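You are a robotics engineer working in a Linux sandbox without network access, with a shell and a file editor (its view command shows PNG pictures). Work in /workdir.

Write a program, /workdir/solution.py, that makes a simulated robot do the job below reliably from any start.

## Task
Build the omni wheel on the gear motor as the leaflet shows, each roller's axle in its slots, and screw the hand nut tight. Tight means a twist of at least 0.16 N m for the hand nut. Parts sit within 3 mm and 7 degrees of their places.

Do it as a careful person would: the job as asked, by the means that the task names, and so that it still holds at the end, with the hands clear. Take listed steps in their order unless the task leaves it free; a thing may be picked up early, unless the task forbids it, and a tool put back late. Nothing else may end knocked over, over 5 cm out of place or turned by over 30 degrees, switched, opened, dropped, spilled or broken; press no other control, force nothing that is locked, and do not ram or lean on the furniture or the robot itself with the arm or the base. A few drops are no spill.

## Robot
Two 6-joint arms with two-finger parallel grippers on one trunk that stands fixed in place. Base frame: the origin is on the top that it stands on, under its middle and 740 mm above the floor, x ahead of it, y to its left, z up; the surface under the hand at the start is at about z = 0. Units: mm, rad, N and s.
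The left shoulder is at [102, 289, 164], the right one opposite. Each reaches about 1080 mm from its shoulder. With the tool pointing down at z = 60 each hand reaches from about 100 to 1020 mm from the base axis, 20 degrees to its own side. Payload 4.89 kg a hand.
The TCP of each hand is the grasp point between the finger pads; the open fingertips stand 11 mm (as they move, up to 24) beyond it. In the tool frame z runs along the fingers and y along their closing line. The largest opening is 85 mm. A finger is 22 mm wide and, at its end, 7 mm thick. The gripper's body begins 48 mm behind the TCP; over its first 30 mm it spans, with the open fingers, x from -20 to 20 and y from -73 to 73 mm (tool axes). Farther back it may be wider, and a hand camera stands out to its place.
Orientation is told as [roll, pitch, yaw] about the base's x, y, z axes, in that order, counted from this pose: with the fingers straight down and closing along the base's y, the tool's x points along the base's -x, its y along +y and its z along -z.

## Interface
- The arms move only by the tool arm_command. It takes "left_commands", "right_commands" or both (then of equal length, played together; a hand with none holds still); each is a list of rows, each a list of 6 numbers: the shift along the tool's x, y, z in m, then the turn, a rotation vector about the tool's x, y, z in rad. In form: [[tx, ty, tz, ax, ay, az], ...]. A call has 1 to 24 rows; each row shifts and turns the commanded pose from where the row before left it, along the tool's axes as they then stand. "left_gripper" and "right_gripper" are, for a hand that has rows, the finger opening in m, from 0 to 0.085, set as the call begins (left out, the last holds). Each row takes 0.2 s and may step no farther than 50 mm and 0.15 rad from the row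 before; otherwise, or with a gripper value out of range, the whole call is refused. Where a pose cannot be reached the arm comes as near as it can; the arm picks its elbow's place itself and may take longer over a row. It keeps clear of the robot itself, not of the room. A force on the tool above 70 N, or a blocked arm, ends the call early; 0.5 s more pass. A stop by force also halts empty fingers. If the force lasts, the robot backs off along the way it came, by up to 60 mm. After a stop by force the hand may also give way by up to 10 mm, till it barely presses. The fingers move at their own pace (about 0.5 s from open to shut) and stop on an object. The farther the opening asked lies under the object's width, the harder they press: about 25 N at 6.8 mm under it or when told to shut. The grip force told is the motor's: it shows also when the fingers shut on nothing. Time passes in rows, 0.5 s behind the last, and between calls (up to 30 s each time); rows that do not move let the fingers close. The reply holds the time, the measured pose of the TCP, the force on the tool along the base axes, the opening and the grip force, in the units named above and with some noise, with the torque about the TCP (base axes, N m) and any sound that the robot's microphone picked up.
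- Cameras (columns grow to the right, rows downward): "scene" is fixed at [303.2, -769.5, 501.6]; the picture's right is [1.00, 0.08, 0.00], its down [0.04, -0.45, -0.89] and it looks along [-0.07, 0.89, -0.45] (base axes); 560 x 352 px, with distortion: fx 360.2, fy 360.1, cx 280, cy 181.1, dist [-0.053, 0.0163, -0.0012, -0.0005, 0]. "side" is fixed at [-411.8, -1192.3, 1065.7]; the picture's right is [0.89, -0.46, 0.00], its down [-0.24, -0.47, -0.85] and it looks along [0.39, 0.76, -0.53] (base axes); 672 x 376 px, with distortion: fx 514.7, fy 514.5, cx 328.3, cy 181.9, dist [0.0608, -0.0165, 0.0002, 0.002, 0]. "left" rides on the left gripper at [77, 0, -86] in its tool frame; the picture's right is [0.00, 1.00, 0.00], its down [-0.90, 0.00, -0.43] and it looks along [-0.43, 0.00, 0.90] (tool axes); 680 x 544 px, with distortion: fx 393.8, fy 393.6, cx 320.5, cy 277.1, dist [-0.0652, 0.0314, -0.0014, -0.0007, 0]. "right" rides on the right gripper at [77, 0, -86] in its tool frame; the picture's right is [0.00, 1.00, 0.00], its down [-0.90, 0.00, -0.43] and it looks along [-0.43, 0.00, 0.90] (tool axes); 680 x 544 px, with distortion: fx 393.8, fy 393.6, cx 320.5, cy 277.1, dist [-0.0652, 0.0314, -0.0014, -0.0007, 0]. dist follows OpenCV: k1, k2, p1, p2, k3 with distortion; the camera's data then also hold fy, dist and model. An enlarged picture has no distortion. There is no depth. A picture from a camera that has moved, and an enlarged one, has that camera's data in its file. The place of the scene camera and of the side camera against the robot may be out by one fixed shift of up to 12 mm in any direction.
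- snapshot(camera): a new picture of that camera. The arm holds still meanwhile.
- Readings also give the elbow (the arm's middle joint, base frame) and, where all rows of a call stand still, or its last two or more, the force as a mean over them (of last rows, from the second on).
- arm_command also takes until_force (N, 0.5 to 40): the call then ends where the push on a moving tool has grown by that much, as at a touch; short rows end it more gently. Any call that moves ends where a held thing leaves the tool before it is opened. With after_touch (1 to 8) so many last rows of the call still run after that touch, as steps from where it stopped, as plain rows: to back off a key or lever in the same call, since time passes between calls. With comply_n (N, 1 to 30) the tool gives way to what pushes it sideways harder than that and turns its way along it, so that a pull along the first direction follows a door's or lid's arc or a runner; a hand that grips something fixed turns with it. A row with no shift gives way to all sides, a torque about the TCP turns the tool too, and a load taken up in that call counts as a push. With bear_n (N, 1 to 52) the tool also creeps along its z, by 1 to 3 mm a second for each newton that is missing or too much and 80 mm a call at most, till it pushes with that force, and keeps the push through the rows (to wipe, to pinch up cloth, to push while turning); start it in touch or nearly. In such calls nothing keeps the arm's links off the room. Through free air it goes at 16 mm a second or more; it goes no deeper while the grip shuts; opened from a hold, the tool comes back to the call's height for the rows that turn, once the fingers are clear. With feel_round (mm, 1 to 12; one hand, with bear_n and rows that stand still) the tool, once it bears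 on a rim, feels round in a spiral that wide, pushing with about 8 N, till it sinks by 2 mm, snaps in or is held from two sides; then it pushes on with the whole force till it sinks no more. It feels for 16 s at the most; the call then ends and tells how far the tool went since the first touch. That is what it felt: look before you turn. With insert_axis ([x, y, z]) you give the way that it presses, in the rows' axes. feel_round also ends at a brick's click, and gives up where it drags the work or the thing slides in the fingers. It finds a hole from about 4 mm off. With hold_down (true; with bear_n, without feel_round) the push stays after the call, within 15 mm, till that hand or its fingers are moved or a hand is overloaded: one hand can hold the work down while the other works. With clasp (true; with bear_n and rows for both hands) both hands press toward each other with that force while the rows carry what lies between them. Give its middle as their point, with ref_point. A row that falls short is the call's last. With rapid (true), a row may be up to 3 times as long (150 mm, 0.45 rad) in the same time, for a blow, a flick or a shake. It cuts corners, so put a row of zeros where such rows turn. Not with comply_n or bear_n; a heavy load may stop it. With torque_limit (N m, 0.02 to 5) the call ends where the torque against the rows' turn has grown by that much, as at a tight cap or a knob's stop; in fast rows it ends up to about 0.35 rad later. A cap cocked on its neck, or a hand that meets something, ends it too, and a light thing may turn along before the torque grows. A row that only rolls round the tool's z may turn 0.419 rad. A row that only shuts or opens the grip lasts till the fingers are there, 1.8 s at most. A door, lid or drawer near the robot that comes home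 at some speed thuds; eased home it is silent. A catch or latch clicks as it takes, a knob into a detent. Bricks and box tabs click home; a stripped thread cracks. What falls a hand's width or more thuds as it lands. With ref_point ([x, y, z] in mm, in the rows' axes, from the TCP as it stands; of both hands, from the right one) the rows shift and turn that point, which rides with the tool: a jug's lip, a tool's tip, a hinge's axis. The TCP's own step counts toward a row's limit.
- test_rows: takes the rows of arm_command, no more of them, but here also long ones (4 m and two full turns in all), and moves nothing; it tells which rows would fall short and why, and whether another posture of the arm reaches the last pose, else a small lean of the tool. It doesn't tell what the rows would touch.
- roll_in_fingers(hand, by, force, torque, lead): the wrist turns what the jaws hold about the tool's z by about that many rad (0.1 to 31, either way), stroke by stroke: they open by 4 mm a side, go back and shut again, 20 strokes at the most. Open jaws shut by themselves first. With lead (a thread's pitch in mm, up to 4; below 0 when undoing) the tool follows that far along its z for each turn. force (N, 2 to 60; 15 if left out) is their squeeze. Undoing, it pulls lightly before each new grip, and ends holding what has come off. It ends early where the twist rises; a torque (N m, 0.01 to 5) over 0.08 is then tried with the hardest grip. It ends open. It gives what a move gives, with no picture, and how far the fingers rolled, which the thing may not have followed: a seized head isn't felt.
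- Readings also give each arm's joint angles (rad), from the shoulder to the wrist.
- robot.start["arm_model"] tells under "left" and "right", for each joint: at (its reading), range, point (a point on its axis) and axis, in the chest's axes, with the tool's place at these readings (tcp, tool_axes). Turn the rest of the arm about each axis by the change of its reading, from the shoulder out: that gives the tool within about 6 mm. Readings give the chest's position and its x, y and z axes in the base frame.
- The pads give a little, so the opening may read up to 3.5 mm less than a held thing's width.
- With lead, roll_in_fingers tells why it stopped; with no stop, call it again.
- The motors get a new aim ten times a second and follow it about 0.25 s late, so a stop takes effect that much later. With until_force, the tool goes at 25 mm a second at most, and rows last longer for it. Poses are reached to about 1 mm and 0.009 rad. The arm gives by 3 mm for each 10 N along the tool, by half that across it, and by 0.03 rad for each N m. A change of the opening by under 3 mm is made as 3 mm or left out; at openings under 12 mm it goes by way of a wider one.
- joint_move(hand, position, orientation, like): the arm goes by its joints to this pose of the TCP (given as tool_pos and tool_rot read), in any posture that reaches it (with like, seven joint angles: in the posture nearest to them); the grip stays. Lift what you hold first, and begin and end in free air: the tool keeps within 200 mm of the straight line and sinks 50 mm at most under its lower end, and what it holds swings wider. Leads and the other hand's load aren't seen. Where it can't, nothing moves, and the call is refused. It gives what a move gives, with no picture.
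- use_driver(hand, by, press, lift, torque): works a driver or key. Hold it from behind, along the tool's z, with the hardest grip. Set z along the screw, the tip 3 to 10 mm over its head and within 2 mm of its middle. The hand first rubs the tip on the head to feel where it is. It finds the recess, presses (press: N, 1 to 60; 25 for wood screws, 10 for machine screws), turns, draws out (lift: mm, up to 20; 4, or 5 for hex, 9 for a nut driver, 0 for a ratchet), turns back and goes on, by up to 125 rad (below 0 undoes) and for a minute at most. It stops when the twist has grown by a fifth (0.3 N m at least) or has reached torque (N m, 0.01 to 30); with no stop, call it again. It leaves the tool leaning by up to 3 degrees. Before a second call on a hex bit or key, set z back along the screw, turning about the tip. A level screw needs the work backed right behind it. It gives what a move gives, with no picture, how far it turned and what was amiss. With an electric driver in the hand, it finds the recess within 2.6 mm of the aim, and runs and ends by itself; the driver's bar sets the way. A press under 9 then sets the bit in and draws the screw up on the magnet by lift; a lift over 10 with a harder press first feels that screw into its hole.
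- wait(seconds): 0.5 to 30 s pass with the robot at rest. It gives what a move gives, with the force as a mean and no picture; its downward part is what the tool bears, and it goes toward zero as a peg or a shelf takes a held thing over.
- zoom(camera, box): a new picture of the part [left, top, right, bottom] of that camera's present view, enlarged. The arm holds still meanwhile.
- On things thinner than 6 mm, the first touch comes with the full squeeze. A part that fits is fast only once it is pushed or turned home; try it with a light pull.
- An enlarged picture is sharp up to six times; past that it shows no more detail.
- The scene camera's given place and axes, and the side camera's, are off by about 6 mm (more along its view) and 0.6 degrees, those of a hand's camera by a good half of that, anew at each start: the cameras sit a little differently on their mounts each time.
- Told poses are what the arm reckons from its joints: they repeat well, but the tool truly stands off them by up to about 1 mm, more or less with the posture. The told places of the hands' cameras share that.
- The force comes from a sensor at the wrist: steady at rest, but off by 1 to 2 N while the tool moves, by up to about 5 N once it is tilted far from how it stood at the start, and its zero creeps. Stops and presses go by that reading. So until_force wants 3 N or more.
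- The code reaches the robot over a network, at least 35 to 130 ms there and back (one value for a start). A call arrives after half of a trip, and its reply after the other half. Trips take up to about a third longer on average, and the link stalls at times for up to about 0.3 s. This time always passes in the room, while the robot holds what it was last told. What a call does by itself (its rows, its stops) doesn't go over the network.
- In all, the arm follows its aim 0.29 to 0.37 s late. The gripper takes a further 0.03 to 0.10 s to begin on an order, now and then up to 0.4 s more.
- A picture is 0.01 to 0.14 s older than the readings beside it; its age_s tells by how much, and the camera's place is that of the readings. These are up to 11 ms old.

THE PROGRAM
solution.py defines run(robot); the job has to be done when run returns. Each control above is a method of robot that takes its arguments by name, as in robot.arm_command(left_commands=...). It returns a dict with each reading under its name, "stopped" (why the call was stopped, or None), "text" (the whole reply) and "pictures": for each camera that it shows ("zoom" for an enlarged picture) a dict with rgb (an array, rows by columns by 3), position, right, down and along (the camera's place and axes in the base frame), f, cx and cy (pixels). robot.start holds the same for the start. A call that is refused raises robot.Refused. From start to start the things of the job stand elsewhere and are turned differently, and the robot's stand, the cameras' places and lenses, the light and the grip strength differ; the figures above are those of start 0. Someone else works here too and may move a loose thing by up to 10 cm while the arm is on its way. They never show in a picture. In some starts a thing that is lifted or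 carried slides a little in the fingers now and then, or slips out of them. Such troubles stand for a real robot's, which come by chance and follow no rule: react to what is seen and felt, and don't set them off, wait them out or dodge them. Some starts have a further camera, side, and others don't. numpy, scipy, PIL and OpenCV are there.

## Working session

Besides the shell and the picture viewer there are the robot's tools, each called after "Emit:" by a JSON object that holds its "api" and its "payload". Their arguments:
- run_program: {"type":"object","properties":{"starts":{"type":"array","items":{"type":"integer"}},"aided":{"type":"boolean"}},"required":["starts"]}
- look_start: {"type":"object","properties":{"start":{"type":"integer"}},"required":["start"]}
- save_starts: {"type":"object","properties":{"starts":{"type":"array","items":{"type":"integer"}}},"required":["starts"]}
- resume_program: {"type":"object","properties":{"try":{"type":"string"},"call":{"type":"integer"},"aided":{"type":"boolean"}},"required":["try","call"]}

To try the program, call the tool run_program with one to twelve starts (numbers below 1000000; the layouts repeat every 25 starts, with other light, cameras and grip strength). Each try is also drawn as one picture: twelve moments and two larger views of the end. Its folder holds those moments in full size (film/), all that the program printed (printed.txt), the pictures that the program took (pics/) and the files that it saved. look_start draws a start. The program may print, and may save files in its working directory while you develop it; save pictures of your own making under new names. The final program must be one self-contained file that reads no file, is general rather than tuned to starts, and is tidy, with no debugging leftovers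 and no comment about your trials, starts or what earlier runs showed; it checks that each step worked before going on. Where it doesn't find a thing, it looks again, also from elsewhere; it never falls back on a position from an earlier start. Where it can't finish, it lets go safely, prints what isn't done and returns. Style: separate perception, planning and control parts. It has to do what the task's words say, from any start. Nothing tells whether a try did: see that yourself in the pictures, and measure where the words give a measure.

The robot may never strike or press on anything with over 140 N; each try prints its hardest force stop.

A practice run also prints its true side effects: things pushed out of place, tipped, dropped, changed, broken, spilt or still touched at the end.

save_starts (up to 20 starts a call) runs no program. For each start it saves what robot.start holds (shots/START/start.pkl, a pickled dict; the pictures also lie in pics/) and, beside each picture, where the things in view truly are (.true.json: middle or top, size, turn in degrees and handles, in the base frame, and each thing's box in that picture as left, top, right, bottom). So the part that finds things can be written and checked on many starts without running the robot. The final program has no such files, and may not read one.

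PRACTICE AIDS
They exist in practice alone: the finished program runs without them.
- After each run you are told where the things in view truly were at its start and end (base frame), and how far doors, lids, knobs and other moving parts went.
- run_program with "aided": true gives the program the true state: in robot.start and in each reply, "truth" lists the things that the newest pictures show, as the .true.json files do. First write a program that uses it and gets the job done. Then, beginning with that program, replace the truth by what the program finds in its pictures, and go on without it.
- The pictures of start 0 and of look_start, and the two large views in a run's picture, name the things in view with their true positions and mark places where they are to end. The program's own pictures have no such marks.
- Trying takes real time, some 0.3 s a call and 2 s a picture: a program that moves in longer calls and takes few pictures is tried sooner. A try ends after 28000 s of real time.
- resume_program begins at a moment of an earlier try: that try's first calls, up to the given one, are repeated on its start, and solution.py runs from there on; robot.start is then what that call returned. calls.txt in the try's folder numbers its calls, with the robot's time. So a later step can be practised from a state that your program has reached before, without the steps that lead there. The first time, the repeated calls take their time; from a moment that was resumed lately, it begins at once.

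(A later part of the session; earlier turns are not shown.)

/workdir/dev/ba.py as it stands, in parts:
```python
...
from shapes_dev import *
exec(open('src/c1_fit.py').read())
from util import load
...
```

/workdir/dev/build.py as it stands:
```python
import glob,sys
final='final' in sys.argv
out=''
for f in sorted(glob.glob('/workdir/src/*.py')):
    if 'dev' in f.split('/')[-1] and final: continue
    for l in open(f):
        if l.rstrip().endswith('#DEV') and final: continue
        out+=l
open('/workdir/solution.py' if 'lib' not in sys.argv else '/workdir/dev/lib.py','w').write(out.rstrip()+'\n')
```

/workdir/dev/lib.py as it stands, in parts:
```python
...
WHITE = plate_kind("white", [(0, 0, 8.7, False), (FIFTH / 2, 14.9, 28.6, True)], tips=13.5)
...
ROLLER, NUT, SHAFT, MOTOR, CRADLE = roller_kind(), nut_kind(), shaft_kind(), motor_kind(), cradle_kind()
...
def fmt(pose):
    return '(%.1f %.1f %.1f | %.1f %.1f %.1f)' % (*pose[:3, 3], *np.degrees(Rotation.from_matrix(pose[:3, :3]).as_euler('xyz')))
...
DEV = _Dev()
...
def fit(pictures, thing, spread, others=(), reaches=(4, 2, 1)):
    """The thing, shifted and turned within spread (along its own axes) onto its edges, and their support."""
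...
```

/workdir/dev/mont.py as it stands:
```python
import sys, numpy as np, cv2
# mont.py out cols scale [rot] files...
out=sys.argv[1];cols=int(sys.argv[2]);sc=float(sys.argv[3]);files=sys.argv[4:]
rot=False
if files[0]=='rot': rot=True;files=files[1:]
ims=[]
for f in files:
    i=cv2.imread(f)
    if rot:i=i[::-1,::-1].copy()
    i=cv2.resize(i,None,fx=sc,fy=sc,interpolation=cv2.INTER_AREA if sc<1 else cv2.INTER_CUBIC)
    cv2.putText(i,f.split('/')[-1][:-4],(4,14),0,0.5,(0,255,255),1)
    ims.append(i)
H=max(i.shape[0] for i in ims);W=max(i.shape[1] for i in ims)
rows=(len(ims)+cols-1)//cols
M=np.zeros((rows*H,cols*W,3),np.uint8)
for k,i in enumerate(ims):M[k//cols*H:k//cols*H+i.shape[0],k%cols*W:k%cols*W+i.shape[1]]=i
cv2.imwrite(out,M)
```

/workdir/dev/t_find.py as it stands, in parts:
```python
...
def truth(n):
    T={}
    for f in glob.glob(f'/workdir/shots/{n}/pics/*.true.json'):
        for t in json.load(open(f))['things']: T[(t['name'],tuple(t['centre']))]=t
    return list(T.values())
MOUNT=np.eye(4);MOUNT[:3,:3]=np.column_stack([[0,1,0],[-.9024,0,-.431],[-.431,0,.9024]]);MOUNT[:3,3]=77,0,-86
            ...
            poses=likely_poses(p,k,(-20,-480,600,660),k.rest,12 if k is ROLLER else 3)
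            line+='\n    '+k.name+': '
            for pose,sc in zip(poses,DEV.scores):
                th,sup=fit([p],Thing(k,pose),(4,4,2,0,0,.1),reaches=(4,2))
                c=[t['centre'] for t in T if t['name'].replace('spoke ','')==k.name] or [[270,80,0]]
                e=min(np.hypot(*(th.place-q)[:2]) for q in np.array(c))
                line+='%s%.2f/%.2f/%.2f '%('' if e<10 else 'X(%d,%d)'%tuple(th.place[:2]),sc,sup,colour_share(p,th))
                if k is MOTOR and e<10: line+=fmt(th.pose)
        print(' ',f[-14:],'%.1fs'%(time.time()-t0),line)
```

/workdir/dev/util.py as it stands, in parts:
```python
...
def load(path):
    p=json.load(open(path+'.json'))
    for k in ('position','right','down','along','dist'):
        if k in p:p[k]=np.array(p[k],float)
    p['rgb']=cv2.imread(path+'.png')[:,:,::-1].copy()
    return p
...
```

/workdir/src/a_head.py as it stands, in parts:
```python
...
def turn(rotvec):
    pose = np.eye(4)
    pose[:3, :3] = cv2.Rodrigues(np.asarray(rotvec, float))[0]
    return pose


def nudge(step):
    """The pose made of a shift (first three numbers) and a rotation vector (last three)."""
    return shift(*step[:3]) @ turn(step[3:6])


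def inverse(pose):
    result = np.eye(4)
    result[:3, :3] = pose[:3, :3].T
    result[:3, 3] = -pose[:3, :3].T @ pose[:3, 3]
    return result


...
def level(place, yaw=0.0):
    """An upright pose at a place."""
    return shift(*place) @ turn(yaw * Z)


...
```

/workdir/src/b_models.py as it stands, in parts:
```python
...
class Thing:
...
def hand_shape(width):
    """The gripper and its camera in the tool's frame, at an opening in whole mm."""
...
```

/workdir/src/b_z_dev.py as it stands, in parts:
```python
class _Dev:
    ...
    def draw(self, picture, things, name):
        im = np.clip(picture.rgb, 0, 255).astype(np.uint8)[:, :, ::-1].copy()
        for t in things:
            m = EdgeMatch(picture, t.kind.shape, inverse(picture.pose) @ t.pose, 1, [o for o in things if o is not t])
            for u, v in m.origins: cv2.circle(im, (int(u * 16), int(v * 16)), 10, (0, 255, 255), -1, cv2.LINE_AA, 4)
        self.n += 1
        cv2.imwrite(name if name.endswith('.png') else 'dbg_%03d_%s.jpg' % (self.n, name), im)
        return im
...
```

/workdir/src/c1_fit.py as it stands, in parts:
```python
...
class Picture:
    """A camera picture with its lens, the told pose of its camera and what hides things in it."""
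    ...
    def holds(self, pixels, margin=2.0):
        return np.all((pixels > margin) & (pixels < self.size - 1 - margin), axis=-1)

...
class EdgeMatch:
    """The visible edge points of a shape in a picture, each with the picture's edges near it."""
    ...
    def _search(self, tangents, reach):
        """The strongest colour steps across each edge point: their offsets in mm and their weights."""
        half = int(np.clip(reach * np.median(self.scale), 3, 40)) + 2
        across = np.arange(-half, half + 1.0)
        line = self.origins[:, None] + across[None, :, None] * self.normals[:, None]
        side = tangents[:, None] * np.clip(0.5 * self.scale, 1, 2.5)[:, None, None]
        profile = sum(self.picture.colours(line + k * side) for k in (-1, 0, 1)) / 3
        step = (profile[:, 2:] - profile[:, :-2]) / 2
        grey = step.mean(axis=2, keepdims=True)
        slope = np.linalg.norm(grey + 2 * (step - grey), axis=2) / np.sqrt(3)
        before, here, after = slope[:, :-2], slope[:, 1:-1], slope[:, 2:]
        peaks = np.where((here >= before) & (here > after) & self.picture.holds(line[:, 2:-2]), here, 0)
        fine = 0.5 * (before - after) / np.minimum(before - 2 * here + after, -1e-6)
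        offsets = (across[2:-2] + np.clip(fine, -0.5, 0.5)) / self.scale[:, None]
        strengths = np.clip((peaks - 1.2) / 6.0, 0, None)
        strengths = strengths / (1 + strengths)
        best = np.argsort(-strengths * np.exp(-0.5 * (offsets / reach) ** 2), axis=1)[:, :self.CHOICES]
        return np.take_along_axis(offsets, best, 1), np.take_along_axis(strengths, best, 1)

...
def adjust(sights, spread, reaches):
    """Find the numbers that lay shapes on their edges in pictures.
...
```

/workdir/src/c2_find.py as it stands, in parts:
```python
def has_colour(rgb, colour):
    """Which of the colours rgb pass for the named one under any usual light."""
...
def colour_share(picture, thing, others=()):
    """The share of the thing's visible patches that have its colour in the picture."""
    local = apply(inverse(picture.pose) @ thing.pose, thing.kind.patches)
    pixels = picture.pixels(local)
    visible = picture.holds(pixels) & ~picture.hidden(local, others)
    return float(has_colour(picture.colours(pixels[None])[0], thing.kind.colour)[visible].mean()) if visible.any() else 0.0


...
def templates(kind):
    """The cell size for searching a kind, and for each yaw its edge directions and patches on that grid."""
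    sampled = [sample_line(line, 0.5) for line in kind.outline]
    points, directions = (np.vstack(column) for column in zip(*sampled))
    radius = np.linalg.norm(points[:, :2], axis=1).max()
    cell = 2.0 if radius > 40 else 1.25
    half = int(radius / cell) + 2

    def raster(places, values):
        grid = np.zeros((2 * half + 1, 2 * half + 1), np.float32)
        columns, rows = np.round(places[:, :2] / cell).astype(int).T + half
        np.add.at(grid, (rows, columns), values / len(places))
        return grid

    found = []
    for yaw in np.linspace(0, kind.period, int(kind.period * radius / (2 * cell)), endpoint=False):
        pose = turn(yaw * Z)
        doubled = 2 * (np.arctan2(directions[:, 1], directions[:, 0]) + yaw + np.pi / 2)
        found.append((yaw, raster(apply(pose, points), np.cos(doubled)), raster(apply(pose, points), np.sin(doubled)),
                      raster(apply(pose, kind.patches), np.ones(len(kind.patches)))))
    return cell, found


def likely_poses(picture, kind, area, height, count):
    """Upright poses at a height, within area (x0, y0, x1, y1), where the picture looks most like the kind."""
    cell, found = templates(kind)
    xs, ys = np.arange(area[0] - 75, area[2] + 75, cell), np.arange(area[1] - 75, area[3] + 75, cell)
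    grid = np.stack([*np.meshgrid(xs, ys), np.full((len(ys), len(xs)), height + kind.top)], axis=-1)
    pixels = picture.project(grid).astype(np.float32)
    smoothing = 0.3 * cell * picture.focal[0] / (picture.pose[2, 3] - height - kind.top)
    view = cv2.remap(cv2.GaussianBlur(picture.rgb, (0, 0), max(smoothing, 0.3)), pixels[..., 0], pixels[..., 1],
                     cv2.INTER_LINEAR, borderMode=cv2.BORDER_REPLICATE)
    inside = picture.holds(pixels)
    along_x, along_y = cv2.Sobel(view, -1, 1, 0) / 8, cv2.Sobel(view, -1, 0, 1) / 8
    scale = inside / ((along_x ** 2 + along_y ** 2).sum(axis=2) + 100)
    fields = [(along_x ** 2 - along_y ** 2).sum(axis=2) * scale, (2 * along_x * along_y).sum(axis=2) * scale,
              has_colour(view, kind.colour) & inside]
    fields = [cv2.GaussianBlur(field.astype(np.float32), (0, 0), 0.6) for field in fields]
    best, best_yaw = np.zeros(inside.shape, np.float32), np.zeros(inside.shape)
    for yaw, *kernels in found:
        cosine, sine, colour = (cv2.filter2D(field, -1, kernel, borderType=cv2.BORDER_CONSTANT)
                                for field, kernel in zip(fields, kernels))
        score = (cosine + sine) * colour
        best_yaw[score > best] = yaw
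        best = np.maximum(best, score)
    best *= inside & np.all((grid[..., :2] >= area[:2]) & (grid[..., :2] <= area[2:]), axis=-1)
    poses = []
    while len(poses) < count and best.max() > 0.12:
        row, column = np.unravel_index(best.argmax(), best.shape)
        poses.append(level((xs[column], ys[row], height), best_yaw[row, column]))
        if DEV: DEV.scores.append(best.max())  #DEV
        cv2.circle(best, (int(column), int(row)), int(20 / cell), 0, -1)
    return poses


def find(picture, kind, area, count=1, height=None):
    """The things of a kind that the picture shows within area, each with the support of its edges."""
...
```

```bash
cd /workdir; python3 - <<'E'
s=open('src/c2_find.py').read()
s=s.replace("    cell = 2.0 if radius > 40 else 1.25\n","    cell = np.sqrt(radius) / 2.8\n")
s=s.replace('''    inside = picture.holds(pixels)
    along_x''','''    inside = picture.holds(pixels)
    coloured = has_colour(view, kind.colour) & inside
    if not coloured.any():
        return []
    left, top, columns, rows = cv2.boundingRect(cv2.dilate(coloured.astype(np.uint8), np.ones((9, 9))))
    grid, view, inside, coloured = (a[top:top + rows, left:left + columns] for a in (grid, view, inside, coloured))
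    along_x''')
s=s.replace('''scale,
              has_colour(view, kind.colour) & inside]''','''scale, coloured]''')
s=s.replace("level((xs[column], ys[row], height), best_yaw[row, column])","level((*grid[row, column, :2], height), best_yaw[row, column])")
open('src/c2_find.py','w').write(s)
s=open('dev/t_find.py').read()
s=s.replace("(4,4,2,0,0,.1),reaches=(4,2)","(4,4,5,0,0,.1),reaches=(4,2,1.5)")
s=s.replace("line+='%s%.2f/%.2f/%.2f '%","if sup>.45 and colour_share(p,th)>.7 or e<10: line+='%s%.2f/%.2f/%.2f '%")
s=s.replace("line+='\\n    '+k.name+': '","line+=' | '+k.name[:2]+': '").replace("if k is MOTOR and e<10: line+=fmt(th.pose)","")
open('dev/t_find.py','w').write(s)
E
python3 dev/build.py lib; (python3 dev/t_find.py 1 2 3 4 5 > /tmp/a.txt & python3 dev/t_find.py 6 7 8 9 10 >/tmp/b.txt; wait); cat /tmp/a.txt /tmp/b.txt | sed 's/0\.\([0-9]\)/\1/g; s/\/1\.00//g'
```

```text
start 1
  002_right.json 1.4s  | ge: 63/83 X(263,102)37/50/75  | bl:  | wh: 39/84  | gr: 55/91  | ha: 63/69  | ro: 
  004_right.json 1.7s  | ge: 65/82 X(264,100)44/53/75  | bl:  | wh: 48/87  | gr: 52/89  | ha: 69/75  | ro: 68/87 X(99,210)68/81 X(159,-214)67/85 X(78,162)67/82 X(57,112)67/80 66/87 66/85 X(121,258)64/80 X(145,-267)59/84 17/41/87 17/41/87 
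  /007_left.json 1.3s  | ge: X(583,242)51/56 46/47/92  | bl: 45/79  | wh: 57/79  | gr:  | ha:  | ro: 
  /009_left.json 1.6s  | ge: 74/84  | bl: 63/81  | wh: 56/77  | gr:  | ha:  | ro: 76/81 72/82 X(77,155)71/84 70/65 X(55,106)63/84 16/50/73 
start 2
  002_right.json 1.4s  | ge: 67/84  | bl:  | wh: 27/82  | gr: 52/89  | ha:  | ro: 28/77 
  004_right.json 1.7s  | ge: 66/86 X(271,95)53/46  | bl:  | wh: 42/79  | gr: 54/89  | ha: 65/75  | ro: 69/88 67/94 66/88 66/88 66/65 65/50 64/83 30/41 
  /007_left.json 1.6s  | ge: 42/36/83  | bl: 64/85  | wh: 57/80  | gr:  | ha:  | ro: 52/93 39/89 26/88 20/91 
  /009_left.json 1.7s  | ge: 73/84  | bl: 28/80  | wh: 56/82  | gr:  | ha:  | ro: 71/88 70/86 70/83 69/82 69/66 67/79 X(138,-27)37/47 21/41/73 
start 3
  002_right.json 1.5s  | ge: 66/83 X(274,98)44/51/75  | bl:  | wh: 49/82  | gr: 46/90  | ha:  | ro: 64/90 63/92 61/90 61/91 60/87 
  004_right.json 1.7s  | ge: 69/83 X(274,96)40/48/75  | bl:  | wh: 53/84  | gr: 53/89  | ha: 64/70  | ro: 66/84 66/57 65/87 64/88 63/88 62/49 62/89 61/87 61/88 27/55 
  /006_left.json 1.2s  | ge: 34/84/92  | bl: 61/83  | wh: 56/80  | gr:  | ha:  | ro: 
  /009_left.json 1.4s  | ge: 69/82/92 X(270,56)42/51/75  | bl: 21/82  | wh: 35/78  | gr:  | ha:  | ro: 67/82 66/66 66/68 65/67 58/56 29/62 
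start 4
  002_right.json 1.4s  | ge: 72/86  | bl:  | wh: 54/85  | gr: 63/89  | ha:  | ro: 
  004_right.json 1.7s  | ge: 69/87 X(271,95)49/49 X(270,109)34/45/92  | bl:  | wh: 53/89  | gr: 61/90  | ha: 64/65  | ro: 75/78 74/80 73/82 73/52 72/70 71/84 70/88 69/60 69/84 
  /007_left.json 1.3s  | ge: 55/71 X(576,197)45/46/92  | bl: 62/83  | wh: 58/80  | gr:  | ha:  | ro: 
  /009_left.json 1.6s  | ge: 71/84  | bl: 38/79/89  | wh: 40/77  | gr:  | ha:  | ro: 69/83 68/58 68/85 67/88 63/81 59/85 
start 5
  002_right.json 1.5s  | ge: 59/84  | bl:  | wh: 53/86  | gr: 51/87  | ha: 63/67  | ro: 
  004_right.json 1.7s  | ge: 61/82  | bl:  | wh: 39/80  | gr: 50/87  | ha: 69/64 X(532,-321)25/45  | ro: 74/87 X(140,117)72/82 X(121,169)71/70 71/90 71/85 X(181,-109)70/68 X(167,-3)69/86 
  /006_left.json 1.5s  | ge: 41/50/91  | bl: 58/82  | wh: 56/82  | gr:  | ha:  | ro: 
  /009_left.json 1.9s  | ge: 74/83  | bl: 56/80  | wh: 35/80  | gr:  | ha:  | ro: X(125,151)73/86 73/85 71/84 X(141,100)70/87 68/85 61/47 
start 6
  002_right.json 1.4s  | ge: 68/82 X(577,-61)46/49 X(272,100)39/46/75  | bl:  | wh: 39/84  | gr: 57/90  | ha: 65/71  | ro: 
  004_right.json 1.7s  | ge: 69/85 X(270,97)44/51/75  | bl:  | wh: 48/84  | gr: 48/92  | ha: 69/69  | ro: 71/81 70/76 69/35 68/83 68/93 66/89 65/31 64/88 64/87 
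  /006_left.json 1.3s  | ge: X(595,273)44/47 X(601,186)34/45/80 27/33/82  | bl: 58/81  | wh: 57/82  | gr:  | ha:  | ro: 
  /009_left.json 1.7s  | ge: 64/83/92 X(267,60)39/50/83 X(597,274)30/63  | bl: 59/80  | wh: 55/77  | gr: 16/36  | ha:  | ro: X(120,251)71/87 71/84 X(136,146)70/84 X(144,93)66/80 65/84 X(160,-8)64/45 17/22/60 16/35/73 16/39/60 16/35/80 
start 7
  002_right.json 1.3s  | ge: 67/84 X(271,98)43/48/75  | bl:  | wh:  | gr: 54/90  | ha: 61/79  | ro: 
  004_right.json 1.7s  | ge: 69/83 X(271,97)41/51/75  | bl:  | wh: 33/87  | gr: 53/87  | ha: 66/76  | ro: 72/83 70/88 70/85 70/91 69/80 68/82 68/87 67/74 31/30 
  /006_left.json 1.2s  | ge: 48/86  | bl: 63/85  | wh: 61/81  | gr:  | ha:  | ro: 
  /009_left.json 1.4s  | ge: 73/83 X(267,57)39/50  | bl: 50/81  | wh: 59/80  | gr:  | ha:  | ro: 74/85 X(143,229)73/85 72/84 X(132,178)72/82 64/51 X(98,-30)54/75 
start 8
  002_right.json 1.5s  | ge: 70/83 X(569,-73)48/60 X(268,100)43/50/75  | bl:  | wh:  | gr: 57/94  | ha: 61/73 X(588,56)24/45  | ro: 31/69 
  004_right.json 1.6s  | ge: 68/81 X(268,98)46/51/75  | bl:  | wh: 20/83  | gr: 20/88/92  | ha: 63/73  | ro: 72/82 69/80 69/49 68/88 68/89 68/90 66/92 X(132,-62)65/85 65/49 
  /007_left.json 1.2s  | ge: 35/75/75  | bl: X(296,491)55/85  | wh: 61/81  | gr: X(385,40)49/96  | ha:  | ro: 
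  /009_left.json 1.6s  | ge: X(261,85)72/81  | bl: X(297,491)60/81  | wh: 61/82  | gr: X(384,40)59/97  | ha:  | ro: X(131,327)77/85 X(88,175)73/81 X(116,276)72/86 X(101,225)72/85 X(69,122)65/84 20/34/67 19/35/73 17/29/60 16/33/73 15/38/73 
start 9
  002_right.json 1.3s  | ge: 66/85 47/40  | bl:  | wh: 52/84  | gr: 47/90  | ha: X(345,-337)59/78  | ro: 
  004_right.json 1.7s  | ge: X(268,69)67/82 37/50/75  | bl:  | wh: 40/84  | gr: 49/88  | ha: X(345,-337)63/78  | ro: 70/82 68/84 X(93,-34)67/83 X(164,249)67/53 X(94,-87)67/87 X(91,19)67/86 X(96,-142)65/88 X(89,73)59/84 X(175,294)14/74 
  /006_left.json 1.3s  | ge: 49/52/92 X(561,342)48/50 X(568,258)31/46/92  | bl: 60/83  | wh: 56/83  | gr:  | ha:  | ro: 
  /009_left.json 1.9s  | ge: 72/82 X(266,62)41/52/92  | bl: 63/84  | wh: 26/74  | gr:  | ha: X(406,493)25/47  | ro: 70/82 69/83 68/85 68/82 68/85 68/48 64/56 X(139,152)60/84 
start 10
  002_right.json 1.3s  | ge: X(274,126)67/82 X(589,-77)35/49/92  | bl:  | wh: 50/84  | gr: 57/89  | ha: 69/86  | ro: 
  004_right.json 1.7s  | ge: X(273,125)63/78  | bl:  | wh: 56/84  | gr: 49/89  | ha: 70/79  | ro: 70/87 69/87 68/85 67/85 66/84 63/53 
  /007_left.json 1.6s  | ge: X(577,248)49/54  | bl: 59/81  | wh: 56/77  | gr:  | ha:  | ro: 
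  /009_left.json 1.8s  | ge: X(266,130)67/75  | bl: 41/81  | wh: 44/75  | gr:  | ha:  | ro: 70/84 70/88 69/83 69/87 66/78 64/92 
```

```bash
cd /workdir; cat > /tmp/t.py <<'E'
import sys;sys.path.insert(0,'/workdir/dev')
from t_find import *
p=Picture(load('runs/006_start6/pics/004_right'));p.screens=[(hand_shape(85),p.pose@inverse(MOUNT))]
ths=[]
for pose in likely_poses(p,ROLLER,(-20,-480,600,660),20,9):
    th,sup=fit([p],Thing(ROLLER,pose),(4,4,5,0,0,.1),reaches=(4,2,1.5));print(fmt(pose),fmt(th.pose),sup);ths.append(th)
im=np.clip(p.rgb,0,255).astype(np.uint8)[:,:,::-1]
im=cv2.resize(im,None,fx=4,fy=4,interpolation=cv2.INTER_CUBIC)
for t in ths:
    m=EdgeMatch(p,t.kind.shape,inverse(p.pose)@t.pose,1)
    for u,v in m.origins: cv2.circle(im,(int(u*4+1.5),int(v*4+1.5)),1,(0,255,255),-1)
cv2.imwrite('v/a.png',im[400:900,800:2720])
E
python3 /tmp/t.py
```

```text
(150.6 99.3 20.0 | 0.0 0.0 8.6) (150.1 103.1 10.9 | 0.0 0.0 8.5) 0.806282722513089
(143.6 152.0 20.0 | 0.0 0.0 8.6) (139.7 158.0 6.3 | 0.0 0.0 8.1) 0.7593582887700535
(134.8 202.8 20.0 | 0.0 0.0 8.6) (133.5 203.7 20.3 | 0.0 0.0 9.6) 0.34946236559139787
(154.1 -151.5 20.0 | 0.0 0.0 171.4) (152.4 -152.4 7.5 | 0.0 0.0 175.6) 0.8315789473684211
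(162.9 -48.0 20.0 | 0.0 0.0 171.4) (160.7 -46.1 7.0 | 0.0 0.0 175.5) 0.9315789473684211
(159.4 -98.9 20.0 | 0.0 0.0 171.4) (157.1 -99.3 8.3 | 0.0 0.0 175.7) 0.8894736842105263
(127.8 253.7 20.0 | 0.0 0.0 8.6) (126.3 253.8 21.4 | 0.0 0.0 9.2) 0.30978260869565216
(166.4 2.9 20.0 | 0.0 0.0 0.0) (163.8 7.6 5.0 | 0.0 0.0 -4.3) 0.8842105263157894
(150.6 -204.2 20.0 | 0.0 0.0 171.4) (147.2 -207.3 6.1 | 0.0 0.0 175.5) 0.8736842105263158
```

View /workdir/v/a.png

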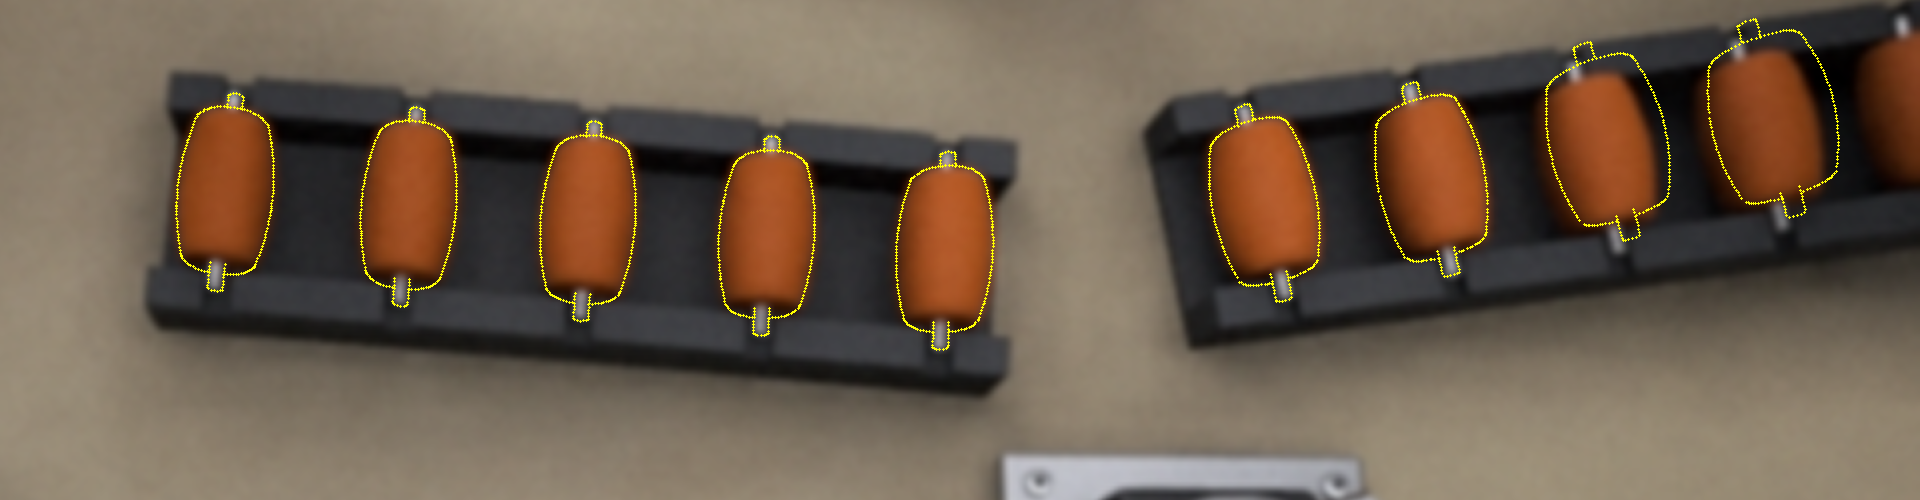

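```bash
cd /workdir; python3 - <<'E'
s=open('src/c1_fit.py').read()
s=s.replace('''        step = (profile[:, 2:] - profile[:, :-2]) / 2
        grey = step.mean(axis=2, keepdims=True)
        slope = np.linalg.norm(grey + 2 * (step - grey), axis=2) / np.sqrt(3)
''','''        grey = profile.mean(axis=2, keepdims=True)
        profile = grey + (profile - grey) * (0.8 + 130 / (np.abs(grey) + 15))
        slope = np.linalg.norm(profile[:, 2:] - profile[:, :-2], axis=2) / (2 * np.sqrt(3))
''')
open('src/c1_fit.py','w').write(s)
E
python3 dev/build.py lib; python3 /tmp/t.py; cat > /tmp/t2.py <<'E'
import sys;sys.path.insert(0,'/workdir/dev')
from t_find import *
fs=sorted(glob.glob('runs/008_start0/pics/*zoom.json'))
P=[Picture(load(f[:-5])) for f in fs]
def calibrate(pics,things,spreads):
    def sight(p,k):
        return p,things[k].kind.shape,lambda v: inverse(p.told@nudge(v[:6]))@things[k].pose@nudge(v[6+6*k:12+6*k]),[t for t in things if t is not things[k]]
    v,s=adjust([sight(p,k) for p in pics for k in range(len(things))],np.concatenate([[3,3,3,.007,.007,.007]]+spreads),(6,4,2,1,1))
    return v,s
m=level((267,81,0))
np.set_printoptions(precision=4,suppress=True,linewidth=200)
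for idx in ([0,1,2,3,4,5,6,7],[0,2,4],[1,3,5],[0,3,4,5]):
    t0=time.time();v,s=calibrate([P[i] for i in idx],[Thing(MOTOR,m),Thing(SHAFT,m@turn(np.pi/2*Z))],[[5,5,.5,0,0,.03],[5,5,.7,0,0,.1]]);print(v,np.round(s,2),time.time()-t0)
for idx in ([8,9,10,11,12],[8,10,11],[9,10,12]):
  best=find(P[8],WHITE,(300,100,450,260))[0][0];best.pose[2,3]=0
  v,s=calibrate([P[i] for i in idx],[best],[[5,5,.5,0,0,.03]]);print(v,np.round(s,2))
v,s=calibrate(P[8:13],[best],[[5,5,.5,0,0,.03]])
C=nudge(v[:6]);ims=[]
for i in range(13,18):
    p=Picture(load(fs[i][:-5]),C)
    a=fit([p],Thing(ROLLER,level((238,-120,20))),(3,3,0,0,0,.1));b=fit([p],a[0],(3,3,4,0,.1,.1))
    print(fmt(a[0].pose),'%.2f'%a[1],fmt(b[0].pose),'%.2f'%b[1]);ims.append(DEV.draw(p,[b[0]],'/tmp/x.png'))
cv2.imwrite('v/a.png',np.vstack([np.hstack(ims[:2]),np.hstack(ims[2:4])]))
E
python3 /tmp/t2.py
```

```text
(150.6 99.3 20.0 | 0.0 0.0 8.6) (153.5 97.2 21.8 | 0.0 0.0 10.6) 0.6631016042780749
(143.6 152.0 20.0 | 0.0 0.0 8.6) (145.3 148.9 20.1 | 0.0 0.0 10.4) 0.7027027027027027
(134.8 202.8 20.0 | 0.0 0.0 8.6) (138.3 198.7 21.4 | 0.0 0.0 9.4) 0.7043010752688172
(154.1 -151.5 20.0 | 0.0 0.0 171.4) (157.3 -151.5 23.4 | 0.0 0.0 175.5) 0.7421052631578947
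(162.9 -48.0 20.0 | 0.0 0.0 171.4) (165.6 -49.0 23.1 | 0.0 0.0 175.4) 0.7736842105263158
(159.4 -98.9 20.0 | 0.0 0.0 171.4) (161.6 -100.2 23.5 | 0.0 0.0 175.5) 0.7526315789473684
(127.8 253.7 20.0 | 0.0 0.0 8.6) (131.0 250.5 20.2 | 0.0 0.0 6.8) 0.6881720430107527
(166.4 2.9 20.0 | 0.0 0.0 0.0) (168.3 3.3 18.8 | 0.0 0.0 -4.3) 0.7421052631578947
(150.6 -204.2 20.0 | 0.0 0.0 171.4) (152.3 -204.6 20.9 | 0.0 0.0 175.4) 0.7315789473684211
[-2.2707  0.7309 -2.6741 -0.0043  0.0006  0.0036  2.5864 -0.5726  0.4317  0.      0.     -0.0008 -0.6468 -2.7418  0.9776  0.      0.     -0.006 ] [0.97 1.   0.78 0.88 0.87 0.88 0.93 0.95 0.87 0.93 0.85 0.94 0.97 1.   0.92 0.97] 0.903954267501831
[-2.2078  1.0517 -2.5023 -0.0032  0.0004  0.0063  2.7152 -0.4555  0.2798  0.      0.     -0.0035 -0.538  -2.893   1.2019  0.      0.     -0.0062] [0.99 1.   0.87 0.91 0.91 0.96] 0.2577328681945801
[-1.9646  0.5518 -1.6095 -0.0043 -0.0014  0.0056  2.2532 -0.5902 -0.2808  0.      0.     -0.0035 -0.592  -2.5534  0.6305  0.      0.     -0.002 ] [0.83 0.85 0.91 1.   0.9  0.96] 0.16333961486816406
[-2.2052  0.7684 -2.9635 -0.0043  0.0008  0.0021  2.6604 -0.539   0.4629  0.      0.      0.0004 -0.5839 -2.7205  0.965   0.      0.     -0.0043] [1.   1.   0.95 1.   0.92 0.95 0.76 0.9 ] 0.2300710678100586
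[-2.1861  0.5808 -2.7199 -0.0047  0.0004  0.0027 -0.5877 -2.4319  0.4177  0.      0.     -0.0028] [0.91 0.95 0.93 0.96 0.94]
[-2.1804  0.5895 -2.6792 -0.0043  0.0002  0.0025 -0.6166 -2.3902  0.3378  0.      0.     -0.0028] [0.91 0.94 0.95]
[-2.2417  0.3272 -2.2953 -0.005   0.0012  0.0013 -0.5646 -2.5541  0.0274  0.      0.     -0.0013] [0.96 0.94 0.94]
(238.3 -119.5 20.0 | 0.0 0.0 0.6) 0.91 (238.6 -119.5 20.7 | 0.0 -0.3 0.4) 0.90
(238.2 -119.3 20.0 | 0.0 0.0 0.4) 0.92 (238.2 -119.9 20.8 | 0.0 0.1 0.7) 0.92
(238.1 -119.8 20.0 | 0.0 0.0 0.3) 0.97 (238.2 -119.9 21.0 | 0.0 0.2 0.4) 0.97
(238.2 -119.4 20.0 | 0.0 0.0 0.3) 0.94 (238.2 -119.4 20.8 | 0.0 0.1 0.4) 0.94
(238.5 -119.2 20.0 | 0.0 0.0 0.4) 0.87 (237.6 -119.2 20.9 | -0.0 -0.1 0.5) 0.86
```

View /workdir/v/a.png

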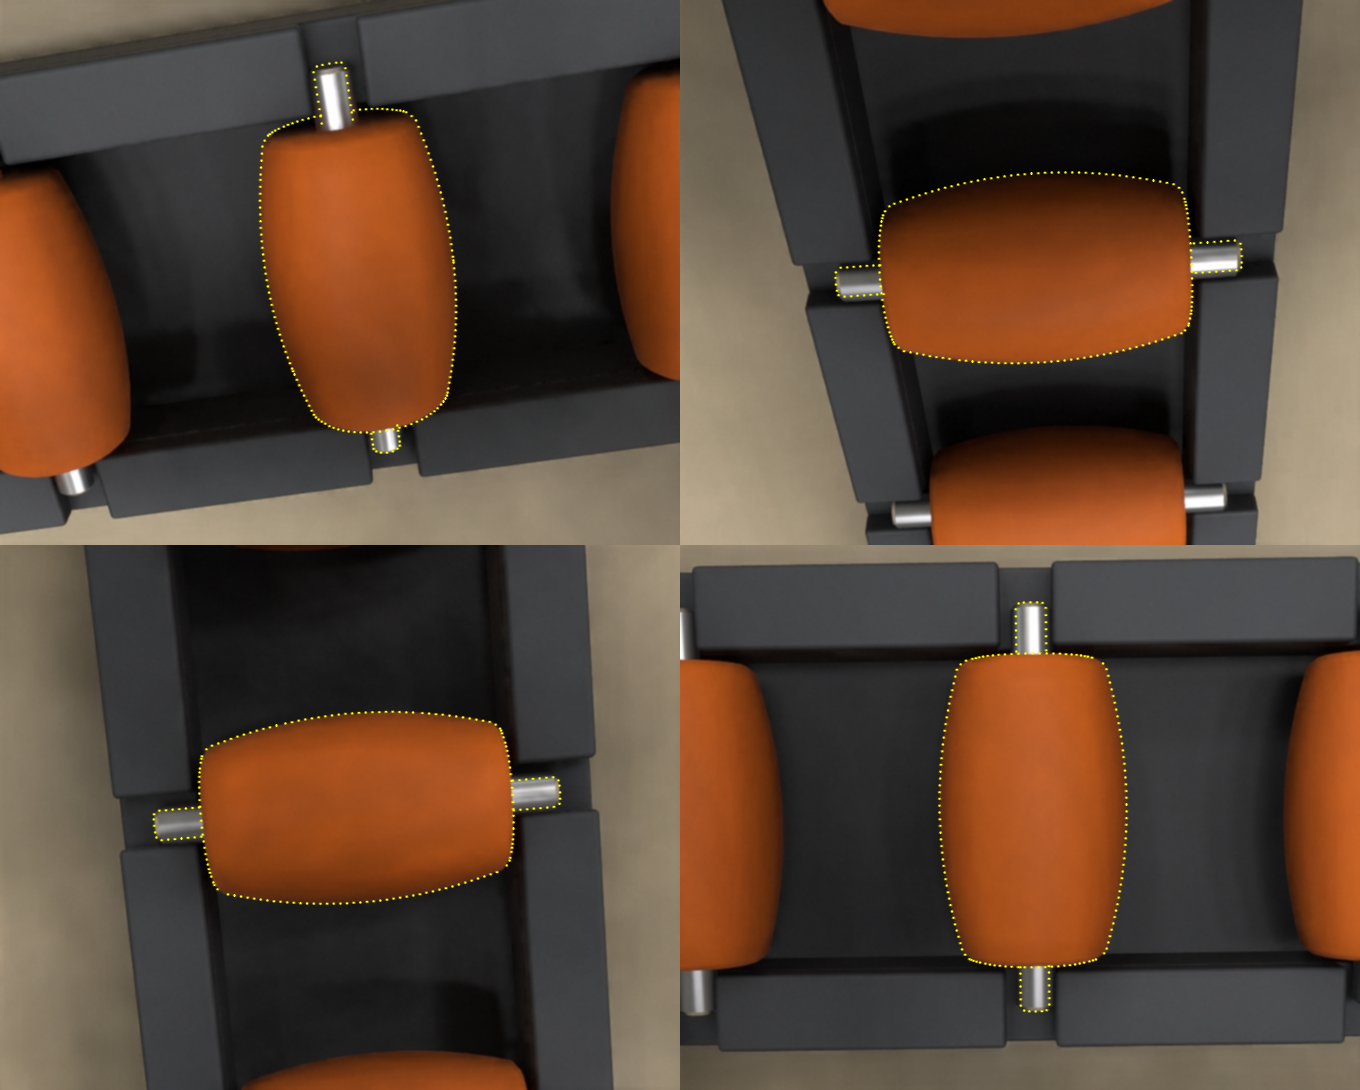

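```bash
cd /workdir; ls shots/*/pics/000_side.png | wc -l; python3 dev/mont.py v/a.png 3 0.85 $(ls shots/*/pics/000_side.png | head -9); python3 - <<'E'
import sys;sys.path.insert(0,'dev')
from t_find import *
for n in range(25):
    T=truth(n); s=json.load(open(f'shots/{n}/pics/000_scene.json'))
    print(n,s['position'],[ (t['name'][:4],t['centre'][:2]) for t in T if t['name'] in('hand nut','leaflet','blue spoke plate')])
E
```

```text
25
0 [303.2, -769.5, 501.6] [('blue', [321.0, 495.0]), ('hand', [122.0, -44.0]), ('leaf', [626.0, 97.0])]
1 [452.1, -1142.7, 625.2] [('blue', [271.0, 426.0]), ('hand', [417.0, -227.0]), ('leaf', [645.0, 75.0])]
2 [71.9, -767.7, 612.5] [('blue', [443.0, 483.0]), ('hand', [175.0, -270.0]), ('leaf', [627.0, 94.0])]
3 [552.4, -767.0, 343.6] [('blue', [442.0, 476.0]), ('hand', [21.0, -147.0]), ('leaf', [632.0, 35.0])]
4 [526.5, 1043.4, 385.3] [('blue', [411.0, 465.0]), ('hand', [148.0, -337.0]), ('leaf', [626.0, 42.0])]
5 [359.2, -806.9, 432.7] [('blue', [346.0, 459.0]), ('hand', [275.0, -305.0]), ('leaf', [630.0, 65.0])]
6 [178.0, -756.4, 554.2] [('blue', [328.0, 478.0]), ('hand', [259.0, -283.0]), ('leaf', [633.0, 107.0])]
7 [-71.6, -807.6, 587.9] [('blue', [473.0, 430.0]), ('hand', [314.0, -336.0]), ('leaf', [641.0, -56.0])]
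8 [399.3, -848.9, 344.0] [('blue', [307.0, 489.0]), ('hand', [314.0, -348.0]), ('leaf', [607.0, 99.0])]
9 [404.0, -1183.0, 402.6] [('blue', [335.0, 359.0]), ('hand', [343.0, -327.0]), ('leaf', [624.0, 177.0])]
10 [71.2, -650.0, 464.2] [('blue', [377.0, 533.0]), ('hand', [264.0, -158.0]), ('leaf', [636.0, 86.0])]
11 [655.7, 1025.7, 408.8] [('blue', [475.0, 483.0]), ('hand', [300.0, -372.0]), ('leaf', [628.0, 67.0])]
12 [177.8, -711.2, 473.3] [('blue', [322.0, 473.0]), ('hand', [330.0, -208.0]), ('leaf', [635.0, 45.0])]
13 [358.0, -831.2, 539.9] [('blue', [319.0, 368.0]), ('hand', [269.0, -139.0]), ('leaf', [646.0, -97.0])]
14 [464.7, 972.6, 401.5] [('blue', [366.0, 424.0]), ('hand', [188.0, 30.0]), ('leaf', [646.0, 136.0])]
15 [268.8, -1056.3, 602.7] [('blue', [483.0, 444.0]), ('hand', [305.0, -223.0]), ('leaf', [650.0, -2.0])]
16 [377.8, 990.9, 479.6] [('blue', [350.0, 424.0]), ('hand', [140.0, -289.0]), ('leaf', [638.0, 136.0])]
17 [331.9, -907.2, 441.4] [('blue', [478.0, 367.0]), ('hand', [371.0, -315.0]), ('leaf', [639.0, 41.0])]
18 [84.7, -601.8, 501.0] [('blue', [445.0, 463.0]), ('hand', [36.0, -120.0]), ('leaf', [628.0, 107.0])]
19 [566.1, -754.4, 412.4] [('blue', [441.0, 437.0]), ('hand', [92.0, -169.0]), ('leaf', [632.0, -5.0])]
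20 [331.0, -854.9, 470.2] [('blue', [506.0, 337.0]), ('hand', [344.0, -309.0]), ('leaf', [645.0, -20.0])]
21 [271.8, -841.4, 579.7] [('blue', [432.0, 352.0]), ('hand', [164.0, -61.0]), ('leaf', [620.0, -52.0])]
22 [576.3, -755.8, 551.2] [('blue', [399.0, 457.0]), ('hand', [239.0, -326.0]), ('leaf', [631.0, 130.0])]
23 [96.8, -847.3, 524.1] [('blue', [371.0, 349.0]), ('hand', [139.0, -57.0]), ('leaf', [629.0, -132.0])]
24 [606.3, 927.1, 468.7] [('blue', [379.0, 411.0]), ('hand', [92.0, -36.0]), ('leaf', [622.0, -50.0])]
```

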